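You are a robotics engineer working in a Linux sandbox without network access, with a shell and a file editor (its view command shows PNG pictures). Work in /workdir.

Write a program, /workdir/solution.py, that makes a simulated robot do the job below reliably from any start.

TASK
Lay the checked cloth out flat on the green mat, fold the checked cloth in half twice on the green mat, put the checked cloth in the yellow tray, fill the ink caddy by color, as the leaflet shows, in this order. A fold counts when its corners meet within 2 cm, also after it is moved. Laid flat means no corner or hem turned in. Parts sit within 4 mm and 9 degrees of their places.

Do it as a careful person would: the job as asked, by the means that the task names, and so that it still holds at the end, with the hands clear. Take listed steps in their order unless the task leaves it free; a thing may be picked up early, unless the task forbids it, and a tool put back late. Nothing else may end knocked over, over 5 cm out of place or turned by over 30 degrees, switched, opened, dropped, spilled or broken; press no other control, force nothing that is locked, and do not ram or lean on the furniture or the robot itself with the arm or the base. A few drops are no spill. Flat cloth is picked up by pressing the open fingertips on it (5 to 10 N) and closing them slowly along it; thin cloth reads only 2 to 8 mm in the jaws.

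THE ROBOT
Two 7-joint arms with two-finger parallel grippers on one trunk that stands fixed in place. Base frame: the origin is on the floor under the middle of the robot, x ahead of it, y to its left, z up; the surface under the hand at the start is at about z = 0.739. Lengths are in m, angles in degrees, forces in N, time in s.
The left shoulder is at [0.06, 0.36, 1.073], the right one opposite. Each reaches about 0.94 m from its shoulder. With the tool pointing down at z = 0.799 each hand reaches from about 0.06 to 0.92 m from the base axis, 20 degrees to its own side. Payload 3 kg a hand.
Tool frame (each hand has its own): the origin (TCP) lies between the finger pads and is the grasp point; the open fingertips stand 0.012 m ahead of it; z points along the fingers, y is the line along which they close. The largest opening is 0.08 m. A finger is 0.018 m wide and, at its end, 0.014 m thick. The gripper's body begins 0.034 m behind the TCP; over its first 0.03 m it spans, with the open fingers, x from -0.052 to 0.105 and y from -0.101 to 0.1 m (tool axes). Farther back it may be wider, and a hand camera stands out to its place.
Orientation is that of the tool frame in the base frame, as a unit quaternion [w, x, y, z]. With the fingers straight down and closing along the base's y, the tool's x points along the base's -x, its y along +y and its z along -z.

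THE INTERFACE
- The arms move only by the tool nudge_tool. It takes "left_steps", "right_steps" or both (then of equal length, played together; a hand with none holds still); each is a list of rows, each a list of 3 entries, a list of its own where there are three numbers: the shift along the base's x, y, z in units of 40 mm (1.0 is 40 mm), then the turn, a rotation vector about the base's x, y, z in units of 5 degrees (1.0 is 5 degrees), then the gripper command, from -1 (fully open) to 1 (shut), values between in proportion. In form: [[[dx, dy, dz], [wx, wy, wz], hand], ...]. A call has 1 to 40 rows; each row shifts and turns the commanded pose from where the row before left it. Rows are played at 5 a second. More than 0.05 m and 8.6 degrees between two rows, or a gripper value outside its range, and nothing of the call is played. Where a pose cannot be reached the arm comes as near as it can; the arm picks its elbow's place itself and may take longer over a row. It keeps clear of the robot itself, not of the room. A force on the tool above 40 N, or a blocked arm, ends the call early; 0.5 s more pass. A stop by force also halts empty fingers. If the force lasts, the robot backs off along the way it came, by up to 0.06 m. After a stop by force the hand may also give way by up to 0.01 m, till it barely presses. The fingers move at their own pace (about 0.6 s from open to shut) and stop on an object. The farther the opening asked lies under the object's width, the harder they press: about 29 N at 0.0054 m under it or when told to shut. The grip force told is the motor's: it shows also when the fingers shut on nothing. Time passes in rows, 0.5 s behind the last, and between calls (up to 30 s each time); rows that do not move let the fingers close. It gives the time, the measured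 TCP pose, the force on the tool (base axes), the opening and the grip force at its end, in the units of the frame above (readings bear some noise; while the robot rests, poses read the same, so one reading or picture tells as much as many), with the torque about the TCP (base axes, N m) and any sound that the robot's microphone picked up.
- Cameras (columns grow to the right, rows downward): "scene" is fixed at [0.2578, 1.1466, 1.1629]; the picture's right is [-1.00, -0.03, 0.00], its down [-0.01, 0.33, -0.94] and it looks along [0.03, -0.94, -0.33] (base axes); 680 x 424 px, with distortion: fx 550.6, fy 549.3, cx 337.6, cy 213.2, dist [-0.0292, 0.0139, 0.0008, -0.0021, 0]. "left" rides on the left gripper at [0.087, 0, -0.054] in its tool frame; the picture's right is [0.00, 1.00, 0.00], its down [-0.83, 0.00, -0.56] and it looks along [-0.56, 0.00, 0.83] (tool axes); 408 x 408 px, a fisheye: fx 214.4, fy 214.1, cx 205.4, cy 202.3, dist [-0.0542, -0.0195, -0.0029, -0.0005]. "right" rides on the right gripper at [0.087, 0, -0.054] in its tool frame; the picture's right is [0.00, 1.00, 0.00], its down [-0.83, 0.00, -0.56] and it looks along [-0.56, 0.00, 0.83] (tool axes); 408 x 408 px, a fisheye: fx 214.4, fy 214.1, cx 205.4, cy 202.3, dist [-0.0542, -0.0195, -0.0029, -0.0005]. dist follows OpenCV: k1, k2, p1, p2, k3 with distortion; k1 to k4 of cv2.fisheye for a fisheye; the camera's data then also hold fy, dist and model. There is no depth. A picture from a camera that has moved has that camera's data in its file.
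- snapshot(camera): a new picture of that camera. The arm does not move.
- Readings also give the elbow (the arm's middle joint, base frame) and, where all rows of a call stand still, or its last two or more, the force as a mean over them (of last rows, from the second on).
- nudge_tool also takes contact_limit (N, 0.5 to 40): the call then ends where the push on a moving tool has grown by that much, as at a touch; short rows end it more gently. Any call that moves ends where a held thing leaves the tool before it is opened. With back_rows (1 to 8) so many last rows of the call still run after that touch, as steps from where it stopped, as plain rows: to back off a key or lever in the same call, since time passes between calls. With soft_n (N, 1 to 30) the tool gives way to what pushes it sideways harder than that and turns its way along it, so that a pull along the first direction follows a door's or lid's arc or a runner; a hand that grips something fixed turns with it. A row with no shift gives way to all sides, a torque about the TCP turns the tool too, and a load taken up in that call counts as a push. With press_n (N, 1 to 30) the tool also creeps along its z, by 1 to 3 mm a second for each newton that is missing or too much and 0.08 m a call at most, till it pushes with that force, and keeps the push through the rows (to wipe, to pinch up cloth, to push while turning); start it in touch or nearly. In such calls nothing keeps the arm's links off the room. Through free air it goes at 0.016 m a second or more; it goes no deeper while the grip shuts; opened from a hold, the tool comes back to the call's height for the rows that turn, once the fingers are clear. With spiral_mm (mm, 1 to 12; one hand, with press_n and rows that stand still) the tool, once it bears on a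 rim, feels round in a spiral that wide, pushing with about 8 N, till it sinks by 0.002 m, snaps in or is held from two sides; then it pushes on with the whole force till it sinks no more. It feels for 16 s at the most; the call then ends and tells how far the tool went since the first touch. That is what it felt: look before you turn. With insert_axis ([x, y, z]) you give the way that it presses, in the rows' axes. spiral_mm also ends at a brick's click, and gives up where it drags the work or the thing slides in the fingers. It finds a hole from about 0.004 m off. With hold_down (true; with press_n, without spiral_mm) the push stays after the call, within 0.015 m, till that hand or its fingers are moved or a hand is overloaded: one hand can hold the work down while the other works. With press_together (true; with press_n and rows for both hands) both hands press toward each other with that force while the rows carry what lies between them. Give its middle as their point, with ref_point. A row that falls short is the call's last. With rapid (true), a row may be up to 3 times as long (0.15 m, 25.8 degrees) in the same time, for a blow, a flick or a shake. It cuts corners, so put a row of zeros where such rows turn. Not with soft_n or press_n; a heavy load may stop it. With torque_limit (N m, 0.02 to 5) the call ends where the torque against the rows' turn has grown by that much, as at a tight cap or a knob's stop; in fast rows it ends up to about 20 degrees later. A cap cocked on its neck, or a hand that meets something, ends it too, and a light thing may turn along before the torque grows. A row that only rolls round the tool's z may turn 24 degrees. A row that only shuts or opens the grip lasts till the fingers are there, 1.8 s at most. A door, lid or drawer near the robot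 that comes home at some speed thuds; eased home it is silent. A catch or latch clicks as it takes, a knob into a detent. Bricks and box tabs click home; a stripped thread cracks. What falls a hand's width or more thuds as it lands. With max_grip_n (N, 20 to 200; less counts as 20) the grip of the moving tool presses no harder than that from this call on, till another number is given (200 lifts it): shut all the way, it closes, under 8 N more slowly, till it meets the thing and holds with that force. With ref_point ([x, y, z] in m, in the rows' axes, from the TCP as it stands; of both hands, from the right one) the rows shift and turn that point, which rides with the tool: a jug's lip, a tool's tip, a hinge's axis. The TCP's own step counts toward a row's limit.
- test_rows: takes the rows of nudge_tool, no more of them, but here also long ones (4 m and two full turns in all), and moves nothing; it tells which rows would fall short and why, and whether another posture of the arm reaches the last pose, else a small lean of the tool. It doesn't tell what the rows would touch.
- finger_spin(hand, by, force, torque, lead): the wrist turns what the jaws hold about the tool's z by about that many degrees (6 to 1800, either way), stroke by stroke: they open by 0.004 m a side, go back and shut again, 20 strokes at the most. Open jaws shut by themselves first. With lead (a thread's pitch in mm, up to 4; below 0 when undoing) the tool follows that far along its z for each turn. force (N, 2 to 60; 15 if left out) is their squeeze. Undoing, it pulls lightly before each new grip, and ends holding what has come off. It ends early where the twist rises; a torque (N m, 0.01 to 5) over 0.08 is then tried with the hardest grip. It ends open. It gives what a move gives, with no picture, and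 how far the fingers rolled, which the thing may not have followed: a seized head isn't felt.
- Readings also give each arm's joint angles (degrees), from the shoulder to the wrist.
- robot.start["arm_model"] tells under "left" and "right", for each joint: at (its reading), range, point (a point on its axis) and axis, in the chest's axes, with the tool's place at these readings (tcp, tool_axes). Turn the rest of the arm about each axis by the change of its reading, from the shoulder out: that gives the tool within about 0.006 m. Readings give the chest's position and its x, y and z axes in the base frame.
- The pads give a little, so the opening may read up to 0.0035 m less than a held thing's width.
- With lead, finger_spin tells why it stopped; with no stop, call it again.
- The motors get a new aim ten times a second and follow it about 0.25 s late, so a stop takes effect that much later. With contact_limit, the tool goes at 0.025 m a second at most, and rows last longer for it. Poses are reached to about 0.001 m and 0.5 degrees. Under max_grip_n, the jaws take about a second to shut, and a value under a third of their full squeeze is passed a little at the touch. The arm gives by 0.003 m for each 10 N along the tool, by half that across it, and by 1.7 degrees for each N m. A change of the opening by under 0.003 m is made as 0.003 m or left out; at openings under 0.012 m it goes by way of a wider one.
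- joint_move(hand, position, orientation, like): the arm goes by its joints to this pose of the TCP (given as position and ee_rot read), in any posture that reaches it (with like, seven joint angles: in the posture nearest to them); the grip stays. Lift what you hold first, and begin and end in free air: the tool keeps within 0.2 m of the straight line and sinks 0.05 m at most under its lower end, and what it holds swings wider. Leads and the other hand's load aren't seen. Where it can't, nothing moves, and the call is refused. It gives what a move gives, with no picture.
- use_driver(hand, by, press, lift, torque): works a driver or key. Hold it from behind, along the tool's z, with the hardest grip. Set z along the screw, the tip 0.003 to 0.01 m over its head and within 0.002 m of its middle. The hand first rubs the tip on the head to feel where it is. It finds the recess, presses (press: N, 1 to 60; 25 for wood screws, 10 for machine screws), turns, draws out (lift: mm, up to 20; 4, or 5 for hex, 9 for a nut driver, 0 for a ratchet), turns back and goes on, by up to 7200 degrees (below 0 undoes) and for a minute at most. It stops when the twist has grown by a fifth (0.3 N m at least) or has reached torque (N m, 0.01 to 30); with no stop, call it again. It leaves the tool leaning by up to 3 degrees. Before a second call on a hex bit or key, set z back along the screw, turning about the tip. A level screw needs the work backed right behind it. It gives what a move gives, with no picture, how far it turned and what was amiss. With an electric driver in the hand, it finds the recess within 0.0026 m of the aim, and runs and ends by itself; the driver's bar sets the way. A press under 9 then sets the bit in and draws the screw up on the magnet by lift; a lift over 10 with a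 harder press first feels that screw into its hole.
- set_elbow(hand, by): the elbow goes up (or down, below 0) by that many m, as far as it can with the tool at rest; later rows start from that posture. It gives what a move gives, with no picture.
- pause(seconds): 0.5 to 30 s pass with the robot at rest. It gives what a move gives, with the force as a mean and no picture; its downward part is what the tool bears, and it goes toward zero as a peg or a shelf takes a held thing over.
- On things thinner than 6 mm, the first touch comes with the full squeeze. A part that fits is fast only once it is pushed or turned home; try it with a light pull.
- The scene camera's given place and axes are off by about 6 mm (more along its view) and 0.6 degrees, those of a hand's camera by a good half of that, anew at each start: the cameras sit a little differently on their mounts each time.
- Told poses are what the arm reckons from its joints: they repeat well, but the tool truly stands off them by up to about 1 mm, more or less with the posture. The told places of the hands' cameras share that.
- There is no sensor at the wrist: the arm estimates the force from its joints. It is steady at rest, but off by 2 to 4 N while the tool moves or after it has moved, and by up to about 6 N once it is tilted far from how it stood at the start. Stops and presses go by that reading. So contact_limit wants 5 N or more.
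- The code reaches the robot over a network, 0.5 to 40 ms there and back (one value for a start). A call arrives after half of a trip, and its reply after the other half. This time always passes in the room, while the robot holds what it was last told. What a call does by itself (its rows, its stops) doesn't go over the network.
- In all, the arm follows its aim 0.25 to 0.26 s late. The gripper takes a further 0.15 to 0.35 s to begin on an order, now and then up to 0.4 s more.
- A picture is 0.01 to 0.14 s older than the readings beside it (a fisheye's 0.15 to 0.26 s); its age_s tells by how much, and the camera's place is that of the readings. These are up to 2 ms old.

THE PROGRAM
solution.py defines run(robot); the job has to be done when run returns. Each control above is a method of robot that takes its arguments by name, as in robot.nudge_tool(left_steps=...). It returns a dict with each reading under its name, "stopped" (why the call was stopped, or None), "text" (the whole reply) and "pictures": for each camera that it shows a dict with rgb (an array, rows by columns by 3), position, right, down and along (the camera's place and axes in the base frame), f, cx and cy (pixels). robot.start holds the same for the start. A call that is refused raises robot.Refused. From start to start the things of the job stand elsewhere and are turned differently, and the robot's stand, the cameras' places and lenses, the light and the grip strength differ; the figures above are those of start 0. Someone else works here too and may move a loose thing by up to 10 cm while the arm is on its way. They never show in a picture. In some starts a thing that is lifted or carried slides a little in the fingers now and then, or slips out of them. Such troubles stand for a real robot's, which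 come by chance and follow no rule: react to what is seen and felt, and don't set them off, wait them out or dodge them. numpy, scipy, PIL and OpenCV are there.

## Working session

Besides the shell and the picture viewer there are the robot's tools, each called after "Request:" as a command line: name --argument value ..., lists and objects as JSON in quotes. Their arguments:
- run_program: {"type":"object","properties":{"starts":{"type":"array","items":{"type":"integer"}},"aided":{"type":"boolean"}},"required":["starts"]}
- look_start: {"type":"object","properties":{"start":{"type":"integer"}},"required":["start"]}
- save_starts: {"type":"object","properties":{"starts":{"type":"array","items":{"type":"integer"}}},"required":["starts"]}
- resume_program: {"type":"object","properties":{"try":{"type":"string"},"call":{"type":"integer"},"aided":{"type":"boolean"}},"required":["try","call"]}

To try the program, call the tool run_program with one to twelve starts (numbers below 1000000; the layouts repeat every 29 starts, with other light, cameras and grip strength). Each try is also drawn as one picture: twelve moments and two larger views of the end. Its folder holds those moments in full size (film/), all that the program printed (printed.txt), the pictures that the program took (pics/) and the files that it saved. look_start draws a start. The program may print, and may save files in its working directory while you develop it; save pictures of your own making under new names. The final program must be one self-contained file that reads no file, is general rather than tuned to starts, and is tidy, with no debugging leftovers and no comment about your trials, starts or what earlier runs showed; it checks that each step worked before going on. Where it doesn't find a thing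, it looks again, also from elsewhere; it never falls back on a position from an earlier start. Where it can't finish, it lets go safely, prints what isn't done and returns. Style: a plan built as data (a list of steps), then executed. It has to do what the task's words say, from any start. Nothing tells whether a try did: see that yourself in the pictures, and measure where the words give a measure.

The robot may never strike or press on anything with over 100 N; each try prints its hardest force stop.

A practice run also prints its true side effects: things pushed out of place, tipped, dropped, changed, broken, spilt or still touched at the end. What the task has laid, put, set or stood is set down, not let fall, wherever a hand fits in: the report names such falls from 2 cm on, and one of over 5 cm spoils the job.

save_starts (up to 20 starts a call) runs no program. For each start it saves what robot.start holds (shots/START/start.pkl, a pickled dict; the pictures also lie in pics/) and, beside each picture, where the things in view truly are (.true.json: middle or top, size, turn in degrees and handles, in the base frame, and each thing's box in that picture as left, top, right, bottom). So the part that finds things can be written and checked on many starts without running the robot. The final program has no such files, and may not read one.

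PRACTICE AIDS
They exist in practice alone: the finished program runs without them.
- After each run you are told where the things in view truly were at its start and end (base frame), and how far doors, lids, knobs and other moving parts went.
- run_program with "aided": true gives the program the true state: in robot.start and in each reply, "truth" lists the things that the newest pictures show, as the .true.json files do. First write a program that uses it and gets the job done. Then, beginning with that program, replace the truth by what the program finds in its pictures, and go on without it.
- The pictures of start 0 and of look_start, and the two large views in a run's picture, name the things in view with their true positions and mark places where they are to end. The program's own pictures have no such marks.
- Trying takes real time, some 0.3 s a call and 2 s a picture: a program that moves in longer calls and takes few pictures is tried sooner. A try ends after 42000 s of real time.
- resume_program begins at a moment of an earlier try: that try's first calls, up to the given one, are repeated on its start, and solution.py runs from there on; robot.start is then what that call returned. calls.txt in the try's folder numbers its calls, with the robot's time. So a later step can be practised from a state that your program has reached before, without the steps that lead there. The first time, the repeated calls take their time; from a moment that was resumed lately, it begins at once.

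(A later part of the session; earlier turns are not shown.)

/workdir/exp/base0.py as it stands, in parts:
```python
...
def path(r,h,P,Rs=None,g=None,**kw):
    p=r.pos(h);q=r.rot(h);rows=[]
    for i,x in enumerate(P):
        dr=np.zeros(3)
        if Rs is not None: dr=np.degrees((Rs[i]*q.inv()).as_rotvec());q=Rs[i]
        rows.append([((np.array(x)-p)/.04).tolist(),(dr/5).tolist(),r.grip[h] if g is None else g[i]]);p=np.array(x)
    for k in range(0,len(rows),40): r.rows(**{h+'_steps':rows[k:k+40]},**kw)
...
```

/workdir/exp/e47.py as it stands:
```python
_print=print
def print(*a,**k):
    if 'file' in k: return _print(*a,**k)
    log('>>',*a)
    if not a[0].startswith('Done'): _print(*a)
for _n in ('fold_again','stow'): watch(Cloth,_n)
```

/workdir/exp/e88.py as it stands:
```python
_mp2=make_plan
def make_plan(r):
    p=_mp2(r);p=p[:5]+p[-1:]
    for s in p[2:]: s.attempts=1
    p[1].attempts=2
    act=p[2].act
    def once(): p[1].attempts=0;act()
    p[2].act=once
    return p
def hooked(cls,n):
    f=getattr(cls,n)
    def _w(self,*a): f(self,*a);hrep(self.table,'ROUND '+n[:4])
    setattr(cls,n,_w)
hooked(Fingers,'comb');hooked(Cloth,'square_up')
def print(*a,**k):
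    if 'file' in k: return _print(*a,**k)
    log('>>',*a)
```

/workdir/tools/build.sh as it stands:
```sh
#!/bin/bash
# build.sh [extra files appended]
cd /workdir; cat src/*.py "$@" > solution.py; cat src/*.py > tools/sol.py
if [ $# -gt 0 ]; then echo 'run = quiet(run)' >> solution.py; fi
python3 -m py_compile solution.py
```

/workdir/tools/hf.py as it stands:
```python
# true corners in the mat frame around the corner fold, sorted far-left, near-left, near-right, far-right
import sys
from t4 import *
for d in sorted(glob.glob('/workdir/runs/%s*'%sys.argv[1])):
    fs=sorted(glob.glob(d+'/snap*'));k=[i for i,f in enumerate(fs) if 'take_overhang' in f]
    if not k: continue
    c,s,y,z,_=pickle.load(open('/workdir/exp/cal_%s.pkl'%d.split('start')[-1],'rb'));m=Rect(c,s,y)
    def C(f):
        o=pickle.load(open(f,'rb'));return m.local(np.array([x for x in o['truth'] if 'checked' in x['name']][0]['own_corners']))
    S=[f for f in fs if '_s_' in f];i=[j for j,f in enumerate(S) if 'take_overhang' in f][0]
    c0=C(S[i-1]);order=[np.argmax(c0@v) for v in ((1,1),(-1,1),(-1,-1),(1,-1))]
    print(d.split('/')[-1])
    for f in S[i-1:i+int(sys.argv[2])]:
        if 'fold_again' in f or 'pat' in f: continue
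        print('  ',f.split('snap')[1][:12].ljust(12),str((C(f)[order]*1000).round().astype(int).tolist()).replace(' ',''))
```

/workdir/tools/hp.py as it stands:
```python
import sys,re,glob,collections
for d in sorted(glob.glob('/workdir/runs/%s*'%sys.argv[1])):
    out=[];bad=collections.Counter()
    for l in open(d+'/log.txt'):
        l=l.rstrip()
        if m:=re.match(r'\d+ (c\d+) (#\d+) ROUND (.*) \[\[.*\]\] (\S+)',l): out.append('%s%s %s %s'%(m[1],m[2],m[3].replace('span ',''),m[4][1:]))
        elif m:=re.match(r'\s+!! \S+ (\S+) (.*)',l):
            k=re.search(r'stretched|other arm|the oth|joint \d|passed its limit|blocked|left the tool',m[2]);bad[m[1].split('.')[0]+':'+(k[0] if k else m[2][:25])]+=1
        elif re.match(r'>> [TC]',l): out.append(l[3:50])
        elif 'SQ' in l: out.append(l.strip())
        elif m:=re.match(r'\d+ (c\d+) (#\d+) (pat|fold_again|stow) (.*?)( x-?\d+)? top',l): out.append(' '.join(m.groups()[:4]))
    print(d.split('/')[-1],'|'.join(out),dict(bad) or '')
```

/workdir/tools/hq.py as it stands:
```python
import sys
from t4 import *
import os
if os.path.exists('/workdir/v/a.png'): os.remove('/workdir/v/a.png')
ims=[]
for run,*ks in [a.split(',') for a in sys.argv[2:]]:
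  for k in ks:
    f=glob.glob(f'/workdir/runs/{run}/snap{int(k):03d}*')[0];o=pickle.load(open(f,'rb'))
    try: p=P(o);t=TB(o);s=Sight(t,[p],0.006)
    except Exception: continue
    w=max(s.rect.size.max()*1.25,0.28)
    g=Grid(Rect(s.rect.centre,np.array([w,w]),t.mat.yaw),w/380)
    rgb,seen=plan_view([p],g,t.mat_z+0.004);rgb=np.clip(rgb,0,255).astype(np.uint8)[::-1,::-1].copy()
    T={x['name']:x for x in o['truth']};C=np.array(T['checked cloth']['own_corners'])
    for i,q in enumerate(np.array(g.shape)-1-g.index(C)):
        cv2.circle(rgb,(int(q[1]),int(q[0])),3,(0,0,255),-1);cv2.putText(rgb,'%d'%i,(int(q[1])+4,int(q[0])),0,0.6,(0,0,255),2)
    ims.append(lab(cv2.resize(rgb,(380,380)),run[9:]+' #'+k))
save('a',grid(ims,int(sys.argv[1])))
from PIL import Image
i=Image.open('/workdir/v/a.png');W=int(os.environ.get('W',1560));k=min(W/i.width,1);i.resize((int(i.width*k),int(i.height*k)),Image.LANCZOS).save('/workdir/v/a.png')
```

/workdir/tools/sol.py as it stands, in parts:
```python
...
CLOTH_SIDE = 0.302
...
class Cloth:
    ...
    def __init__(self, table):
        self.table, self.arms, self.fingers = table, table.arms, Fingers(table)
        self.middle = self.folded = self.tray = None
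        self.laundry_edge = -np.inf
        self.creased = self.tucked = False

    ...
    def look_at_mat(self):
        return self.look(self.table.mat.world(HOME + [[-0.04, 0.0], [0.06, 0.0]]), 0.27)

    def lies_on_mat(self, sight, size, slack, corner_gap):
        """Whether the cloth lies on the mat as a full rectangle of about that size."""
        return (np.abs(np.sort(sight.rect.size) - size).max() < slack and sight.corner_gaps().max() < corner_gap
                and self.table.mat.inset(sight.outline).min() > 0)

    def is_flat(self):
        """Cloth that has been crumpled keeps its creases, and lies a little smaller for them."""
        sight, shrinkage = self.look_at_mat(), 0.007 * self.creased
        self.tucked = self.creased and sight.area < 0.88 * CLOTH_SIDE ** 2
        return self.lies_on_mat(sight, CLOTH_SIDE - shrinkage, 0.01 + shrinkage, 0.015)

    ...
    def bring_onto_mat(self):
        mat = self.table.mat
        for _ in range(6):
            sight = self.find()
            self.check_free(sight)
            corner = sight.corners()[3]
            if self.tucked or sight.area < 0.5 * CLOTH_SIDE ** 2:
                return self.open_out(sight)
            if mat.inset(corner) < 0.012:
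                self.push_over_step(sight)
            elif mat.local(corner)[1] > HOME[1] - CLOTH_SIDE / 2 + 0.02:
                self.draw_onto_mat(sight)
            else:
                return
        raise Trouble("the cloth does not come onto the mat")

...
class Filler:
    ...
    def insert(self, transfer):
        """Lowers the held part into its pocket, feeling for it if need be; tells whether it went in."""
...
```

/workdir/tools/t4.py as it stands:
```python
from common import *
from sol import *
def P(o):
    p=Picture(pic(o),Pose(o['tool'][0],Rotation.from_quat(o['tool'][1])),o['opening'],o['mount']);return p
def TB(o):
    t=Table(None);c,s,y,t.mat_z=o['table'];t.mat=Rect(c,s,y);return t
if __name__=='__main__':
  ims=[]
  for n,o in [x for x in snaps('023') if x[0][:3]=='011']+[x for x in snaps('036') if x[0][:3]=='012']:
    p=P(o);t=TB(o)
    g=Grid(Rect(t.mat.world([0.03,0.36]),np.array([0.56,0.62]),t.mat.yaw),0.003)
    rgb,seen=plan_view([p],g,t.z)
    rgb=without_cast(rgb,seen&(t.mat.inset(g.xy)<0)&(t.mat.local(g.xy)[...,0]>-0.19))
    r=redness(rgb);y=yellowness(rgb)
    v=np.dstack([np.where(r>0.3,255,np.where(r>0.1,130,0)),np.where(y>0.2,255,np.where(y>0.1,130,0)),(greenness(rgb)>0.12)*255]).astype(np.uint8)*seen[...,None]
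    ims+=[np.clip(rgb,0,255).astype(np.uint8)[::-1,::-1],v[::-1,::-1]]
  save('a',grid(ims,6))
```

```bash
cd /workdir; python3 tools/hp.py 171; cd tools; python3 hf.py 171 4 | grep -v take_o
```

```text
171_start102 c44#13 comb .48|c58#16 comb .77|c77#22 squa .78|c93#25 comb .8|c112#31 squa .81|c128#34 comb .8|c147#40 squa .79|c163#43 comb .97|c182#49 squa .98|c203#55 squa .97|c220#59 squa .97|c241#65 squa .98|c281 #73 pat HALF [[-2,10,1],[-7,4,1]]|c316 #83 fold_again ALL4 22 [[3,-4,6],[-10,0,5],[11,2,2]]|c359 #93 stow ALL4 27 [[-5,-2,7],[-3,14,8],[6,-10,-3]] 
171_start207 c42#13 comb .29|c56#16 comb .39|c71#19 comb .63|c85#22 comb .97|c104#28 squa .98|c125#34 squa .98|c142#38 squa .98|c163#44 squa .98|c202 #52 pat HALF [[7,8,-1],[2,8,0]]|c242 #62 fold_again ALL4 16 [[8,0,3],[-6,-4,3],[9,-6,-2]]|c285 #72 stow ALL4 17 [[-2,-6,2],[-7,7,2],[-5,-9,-2]] 
171_start218 c44#13 comb .5|c58#16 comb .79|c77#22 squa .86|c93#25 comb .78|c112#31 squa .84|c128#34 comb .83|c147#40 squa .87|c163#43 comb .85|c182#49 squa .9|c203#55 squa .9|c220#59 squa .92|c243#66 squa .92 
171_start33 c42#13 comb .38|c56#16 comb .47|c70#19 comb .5|c84#22 comb .85|c103#28 squa .94|c124#34 squa .97|c141#38 squa .97|c162#44 squa .99|c201 #52 pat HALF [[-4,-1,2],[-15,-5,2]]|c237 #62 fold_again ALL4 21 [[-8,-13,-1],[13,-9,-4],[12,-6,-2]]|c279 #72 stow ALL4 24 [[-13,9,1],[-4,-12,-4],[-1,-10,-2]] 
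171_start44 c44#13 comb .42|c58#16 comb .74|c72#19 comb .84|c87#22 comb .76|c106#28 squa .9|c122#31 comb .89|c141#37 squa .84|c157#40 comb .8|c176#46 squa .9|c197#52 squa .92|c214#56 squa .95|c235#62 squa .95|c275 #70 pat HALF [[29,3,-6],[2,-1,-9]] 
171_start91 c42#13 comb .35|c56#16 comb .45|c70#19 comb .48|c84#22 comb .93|c103#28 squa .94|c124#34 squa .96|c141#38 squa .97|c162#44 squa .98|c201 #52 pat HALF [[7,6,0],[-7,2,1]]|c237 #62 fold_again ALL4 11 [[-6,-6,0],[-1,0,-4],[5,-8,-3]]|c282 #72 stow ALL4 15 [[-8,8,0],[5,3,-4],[-5,-6,-5]] 
171_start102
   065_s_ROUND  [[74,185],[-222,179],[-221,-112],[66,-107]]
   072_s_lay_ov [[77,192],[80,182],[67,-107],[60,-103]]
171_start207
   044_s_ROUND  [[75,187],[-223,178],[-221,-119],[75,-101]]
   051_s_lay_ov [[79,197],[73,188],[69,-108],[70,-100]]
171_start33
   044_s_ROUND  [[78,176],[-223,179],[-220,-121],[79,-113]]
   051_s_lay_ov [[78,176],[73,176],[70,-120],[79,-113]]
171_start44
   062_s_ROUND  [[78,193],[-215,179],[-222,-109],[69,-98]]
   069_s_lay_ov [[84,194],[58,192],[65,-98],[68,-98]]
171_start91
   044_s_ROUND  [[59,170],[-227,178],[-224,-120],[71,-117]]
   051_s_lay_ov [[56,168],[62,173],[71,-120],[77,-121]]
```

```bash
cd /workdir && cat > /tmp/e5.py <<'EOF'
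import sys
sys.path.insert(0,'tools'); from ed import *
sub('66','self.creased = self.tucked = False','self.creased = False')
sub('66','''        sight, shrinkage = self.look_at_mat(), 0.007 * self.creased
        self.tucked = self.creased and sight.area < 0.88 * CLOTH_SIDE ** 2
        return self.lies_on_mat(sight, CLOTH''','''        shrinkage = 0.007 * self.creased
        return self.lies_on_mat(self.look_at_mat(), CLOTH''')
sub('66','if self.tucked or sight.area','if self.creased or sight.area')
EOF
python3 /tmp/e5.py; cp -r src src_bak_1510; echo 'Cloth.fold_once=Cloth.fold_by_middle' > exp/e89.py; tools/build.sh exp/dev.py exp/devh.py exp/devc.py exp/e47.py exp/e89.py exp/e88.py; cd tools; python3 hq.py 8 171_start218,14,17,23,26,32,35,41,44,50,56,60,67 171_start102,14,17,23,26,32,35,41,44 171_start44,14,17,20,23,29,32,38,41,47,53,57,63 && echo ok
```

```text
ok
```

Request:
run_program --starts '[33,91,102,207]' --aided true

```text
start 33: the program ran to its end; ended at 301 s after 175 calls; force stops 0; side effects: none; picture: runs/172_start33/film.png
truly, at the start (base frame, m): checked cloth middle [0.459, 0.283, 0.761], its own corners [[0.43, 0.4, 0.743], [0.415, 0.201, 0.745], [0.528, 0.315, 0.743], [0.445, 0.331, 0.752]], 25% lying open; green mat top [0.61, -0.038, 0.744], turned -83.0 degrees; yellow tray top [0.729, 0.317, 0.746], turned -102.0 degrees; pink ink cube middle [0.5, -0.355, 0.753], turned -6.0 degrees; pink dauber middle [0.592, -0.385, 0.768], turned -74.0 degrees; pink ink refill middle [0.61, -0.32, 0.772], turned -174.0 degrees; yellow ink cube middle [0.474, -0.425, 0.753], turned 15.0 degrees; yellow dauber middle [0.569, -0.329, 0.768], turned -80.0 degrees; yellow ink refill middle [0.499, -0.478, 0.772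], turned 162.0 degrees; blue ink cube middle [0.558, -0.269, 0.753], turned 104.0 degrees; blue dauber middle [0.641, -0.384, 0.768], turned 95.0 degrees; blue ink refill middle [0.518, -0.402, 0.772], turned 6.0 degrees; oak ink caddy middle [0.744, -0.349, 0.753], turned -83.0 degrees; yellow tray middle [0.729, 0.317, 0.756], turned -102.0 degrees; ink caddy leaflet middle [0.929, -0.032, 0.875], turned -89.0 degrees
truly, at the end (base frame, m): checked cloth middle [0.539, -0.008, 0.747], its own corners [[0.558, 0.16, 0.745], [0.634, -0.131, 0.745], [0.621, -0.151, 0.747], [0.589, 0.146, 0.745]], 51% lying open; green mat top [0.61, -0.038, 0.744], turned -83.0 degrees; yellow tray top [0.729, 0.317, 0.746], turned -102.0 degrees; pink ink cube middle [0.5, -0.355, 0.753], turned -6.0 degrees; pink dauber middle [0.592, -0.385, 0.768], turned -74.0 degrees; pink ink refill middle [0.61, -0.32, 0.772], turned -174.0 degrees; yellow ink cube middle [0.474, -0.425, 0.753], turned 15.0 degrees; yellow dauber middle [0.569, -0.329, 0.768], turned -80.0 degrees; yellow ink refill middle [0.499, -0.478, 0.772], turned 162.0 degrees; blue ink cube middle [0.558, -0.269, 0.753], turned 104.0 degrees; blue dauber middle [0.641, -0.384, 0.768], turned 95.0 degrees; blue ink refill middle [0.518, -0.402, 0.772], turned 6.0 degrees; folded blue baby t-shirt middle [0.537, 0.552, 0.771]; folded blue baby t-shirt middle [0.532, 0.546, 0.752]; yellow tray middle [0.729, 0.317, 0.756], turned -102.0 degrees

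start 91: the program ran to its end; ended at 461 s after 261 calls; force stops 0; side effects: none; picture: runs/172_start91/film.png
truly, at the start (base frame, m): checked cloth middle [0.459, 0.283, 0.761], its own corners [[0.43, 0.4, 0.743], [0.415, 0.201, 0.745], [0.528, 0.315, 0.743], [0.445, 0.331, 0.752]], 25% lying open; green mat top [0.61, -0.038, 0.744], turned -83.0 degrees; yellow tray top [0.729, 0.317, 0.746], turned -102.0 degrees; pink ink cube middle [0.5, -0.355, 0.753], turned -6.0 degrees; pink dauber middle [0.592, -0.385, 0.768], turned -74.0 degrees; pink ink refill middle [0.61, -0.32, 0.772], turned -174.0 degrees; yellow ink cube middle [0.474, -0.425, 0.753], turned 15.0 degrees; yellow dauber middle [0.569, -0.329, 0.768], turned -80.0 degrees; yellow ink refill middle [0.499, -0.478, 0.772], turned 162.0 degrees; blue ink cube middle [0.558, -0.269, 0.753], turned 104.0 degrees; blue dauber middle [0.641, -0.384, 0.768], turned 95.0 degrees; blue ink refill middle [0.518, -0.402, 0.772], turned 6.0 degrees; oak ink caddy middle [0.744, -0.349, 0.753], turned -83.0 degrees; yellow tray middle [0.729, 0.317, 0.756], turned -102.0 degrees
truly, at the end (base frame, m): checked cloth middle [0.727, 0.323, 0.757], its own corners [[0.657, 0.251, 0.747], [0.647, 0.276, 0.76], [0.657, 0.259, 0.753], [0.662, 0.257, 0.752]], 25% lying open; green mat top [0.61, -0.038, 0.744], turned -83.0 degrees; yellow tray top [0.729, 0.317, 0.746], turned -102.0 degrees; pink ink cube middle [0.5, -0.355, 0.753], turned -6.0 degrees; pink dauber middle [0.592, -0.385, 0.768], turned -74.0 degrees; pink ink refill middle [0.61, -0.32, 0.772], turned -174.0 degrees; yellow ink cube middle [0.474, -0.425, 0.753], turned 15.0 degrees; yellow dauber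 middle [0.569, -0.329, 0.768], turned -80.0 degrees; yellow ink refill middle [0.499, -0.478, 0.772], turned 162.0 degrees; blue ink cube middle [0.558, -0.269, 0.753], turned 104.0 degrees; blue dauber middle [0.641, -0.384, 0.768], turned 95.0 degrees; blue ink refill middle [0.518, -0.402, 0.772], turned 6.0 degrees; folded blue baby t-shirt middle [0.537, 0.552, 0.771]; folded blue baby t-shirt middle [0.532, 0.546, 0.752]; yellow tray middle [0.729, 0.317, 0.756], turned -102.0 degrees

start 102: the program ran to its end; ended at 445 s after 267 calls; force stops 0; side effects: none; picture: runs/172_start102/film.png
truly, at the start (base frame, m): checked cloth middle [0.547, 0.201, 0.765], its own corners [[0.527, 0.331, 0.75], [0.519, 0.13, 0.749], [0.642, 0.208, 0.747], [0.578, 0.262, 0.747]], 26% lying open; green mat top [0.688, -0.1, 0.749], turned -86.0 degrees; yellow tray top [0.824, 0.239, 0.751], turned -95.0 degrees; pink ink cube middle [0.557, -0.442, 0.757], turned 174.0 degrees; pink dauber middle [0.677, -0.5, 0.773], turned -111.0 degrees; pink ink refill middle [0.663, -0.362, 0.777], turned -86.0 degrees; yellow ink cube middle [0.575, -0.513, 0.757], turned -66.0 degrees; yellow dauber middle [0.609, -0.378, 0.773], turned -64.0 degrees; yellow ink refill middle [0.675, -0.407, 0.777], turned -60.0 degrees; blue ink cube middle [0.546, -0.364, 0.757], turned -92.0 degrees; blue dauber middle [0.627, -0.434, 0.773], turned -62.0 degrees; blue ink refill middle [0.638, -0.322, 0.777], turned -125.0 degrees; yellow tray middle [0.824, 0.239, 0.761], turned -95.0 degrees; folded blue baby t-shirt middle [0.645, 0.493, 0.775]; folded blue baby t-shirt middle [0.64, 0.486, 0.756]
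truly, at the end (base frame, m): checked cloth middle [0.621, -0.078, 0.752], its own corners [[0.692, 0.085, 0.754], [0.687, 0.061, 0.749], [0.669, -0.23, 0.749], [0.705, -0.203, 0.749]], 52% lying open; green mat top [0.688, -0.1, 0.749], turned -86.0 degrees; yellow tray top [0.824, 0.239, 0.751], turned -95.0 degrees; pink ink cube middle [0.557, -0.442, 0.757], turned 174.0 degrees; pink dauber middle [0.677, -0.5, 0.773], turned -111.0 degrees; pink ink refill middle [0.663, -0.362, 0.777], turned -86.0 degrees; yellow ink cube middle [0.575, -0.513, 0.757], turned -66.0 degrees; yellow dauber middle [0.609, -0.378, 0.773], turned -64.0 degrees; yellow ink refill middle [0.675, -0.407, 0.777], turned -60.0 degrees; blue ink cube middle [0.546, -0.364, 0.757], turned -92.0 degrees; blue dauber middle [0.627, -0.434, 0.773], turned -62.0 degrees; blue ink refill middle [0.638, -0.322, 0.777], turned -125.0 degrees; folded blue baby t-shirt middle [0.645, 0.493, 0.775]; folded blue baby t-shirt middle [0.64, 0.486, 0.756]

start 207: the program ran to its end; ended at 467 s after 265 calls; force stops 0; side effects: none; picture: runs/172_start207/film.png
truly, at the start (base frame, m): checked cloth middle [0.459, 0.283, 0.761], its own corners [[0.43, 0.4, 0.743], [0.415, 0.201, 0.745], [0.528, 0.315, 0.743], [0.445, 0.331, 0.752]], 25% lying open; green mat top [0.61, -0.038, 0.744], turned -83.0 degrees; yellow tray top [0.729, 0.317, 0.746], turned -102.0 degrees; pink ink cube middle [0.5, -0.355, 0.753], turned -6.0 degrees; pink dauber middle [0.592, -0.385, 0.768], turned -74.0 degrees; pink ink refill middle [0.61, -0.32, 0.772], turned -174.0 degrees; yellow ink cube middle [0.474, -0.425, 0.753], turned 15.0 degrees; yellow dauber middle [0.569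, -0.329, 0.768], turned -80.0 degrees; yellow ink refill middle [0.499, -0.478, 0.772], turned 162.0 degrees; blue ink cube middle [0.558, -0.269, 0.753], turned 104.0 degrees; blue dauber middle [0.641, -0.384, 0.768], turned 95.0 degrees; blue ink refill middle [0.518, -0.402, 0.772], turned 6.0 degrees; oak ink caddy middle [0.744, -0.349, 0.753], turned -83.0 degrees; yellow tray middle [0.729, 0.317, 0.756], turned -102.0 degrees; folded blue baby t-shirt middle [0.537, 0.552, 0.771]; folded blue baby t-shirt middle [0.532, 0.546, 0.752]
truly, at the end (base frame, m): checked cloth middle [0.739, 0.321, 0.756], its own corners [[0.645, 0.26, 0.755], [0.655, 0.264, 0.747], [0.668, 0.27, 0.766], [0.687, 0.355, 0.751]], 26% lying open; green mat top [0.61, -0.038, 0.744], turned -83.0 degrees; yellow tray top [0.729, 0.317, 0.746], turned -102.0 degrees; pink ink cube middle [0.5, -0.355, 0.753], turned -6.0 degrees; pink dauber middle [0.592, -0.385, 0.768], turned -74.0 degrees; pink ink refill middle [0.61, -0.32, 0.772], turned -174.0 degrees; yellow ink cube middle [0.474, -0.425, 0.753], turned 15.0 degrees; yellow dauber middle [0.569, -0.329, 0.768], turned -80.0 degrees; yellow ink refill middle [0.499, -0.478, 0.772], turned 162.0 degrees; blue ink cube middle [0.558, -0.269, 0.753], turned 104.0 degrees; blue dauber middle [0.641, -0.384, 0.768], turned 95.0 degrees; blue ink refill middle [0.518, -0.402, 0.772], turned 6.0 degrees; folded blue baby t-shirt middle [0.537, 0.552, 0.771]; folded blue baby t-shirt middle [0.532, 0.546, 0.752]; yellow tray middle [0.729, 0.317, 0.756], turned -102.0 degrees
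```

```bash
cd /workdir; python3 tools/hp.py 172
```

```text
172_start102 c44#13 comb .51|c58#16 comb .79|c77#22 squa .8|c93#25 comb .8|c112#31 squa .8|c128#34 comb .8|c147#40 squa .82|c163#43 comb .97|c182#49 squa .98|c203#55 squa .97|c220#59 squa .98|c257 #68 pat HALF [[7,24,5],[38,24,0]] 
172_start207 c42#13 comb .29|c57#16 comb .39|c72#19 comb .61|c86#22 comb .97|c105#28 squa .99|c126#34 squa .99|c143#38 squa .98|c180 #47 pat HALF [[11,3,8],[16,74,6]]|c216 #57 fold_again sides [123, 13, 12, 107]|c259 #67 stow HALF [[-9,-6,8],[1,87,-15]] 
172_start33 c42#13 comb .38|c56#16 comb .49|c71#19 comb .93|c90#25 squa .97|c111#31 squa .98|c128#35 squa .99|c165 #44 pat HALF [[-29,18,0],[15,18,-2]] 
172_start91 c42#13 comb .29|c56#16 comb .43|c70#19 comb .47|c84#22 comb .95|c103#28 squa .95|c124#34 squa .96|c141#38 squa .96|c176 #47 pat HALF [[10,9,-15],[5,4,-12]]|c212 #57 fold_again ALL4 27 [[13,7,-9],[15,12,-10],[23,4,-14]]|c255 #67 stow ALL4 30 [[13,-15,-7],[19,-15,-8],[15,-22,-13]] 
```

View /workdir/v/a.png

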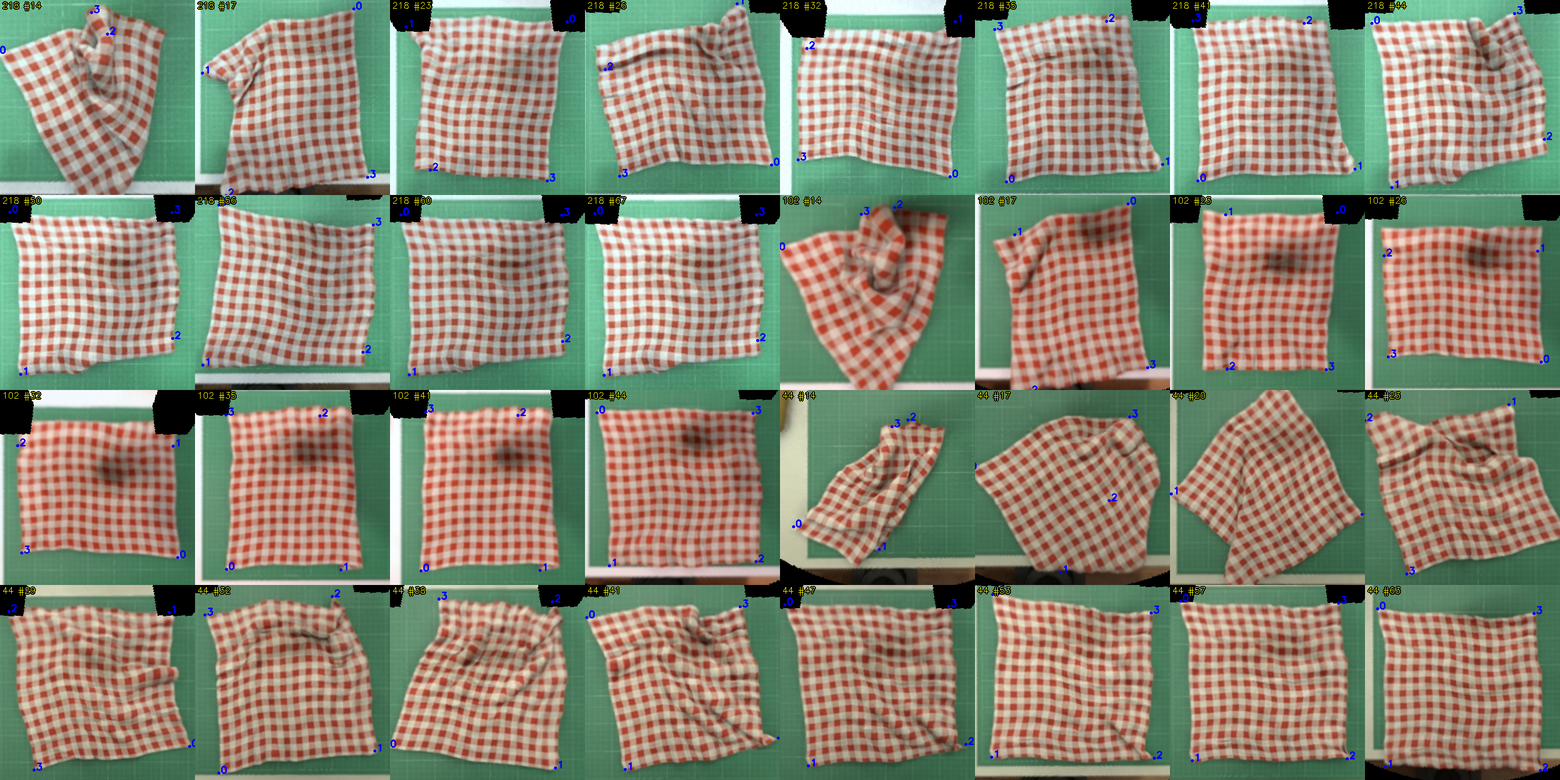

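```bash
cd /workdir && tools/build.sh exp/dev.py exp/devc.py exp/devp.py exp/e47.py
```

```text
(no output)
```

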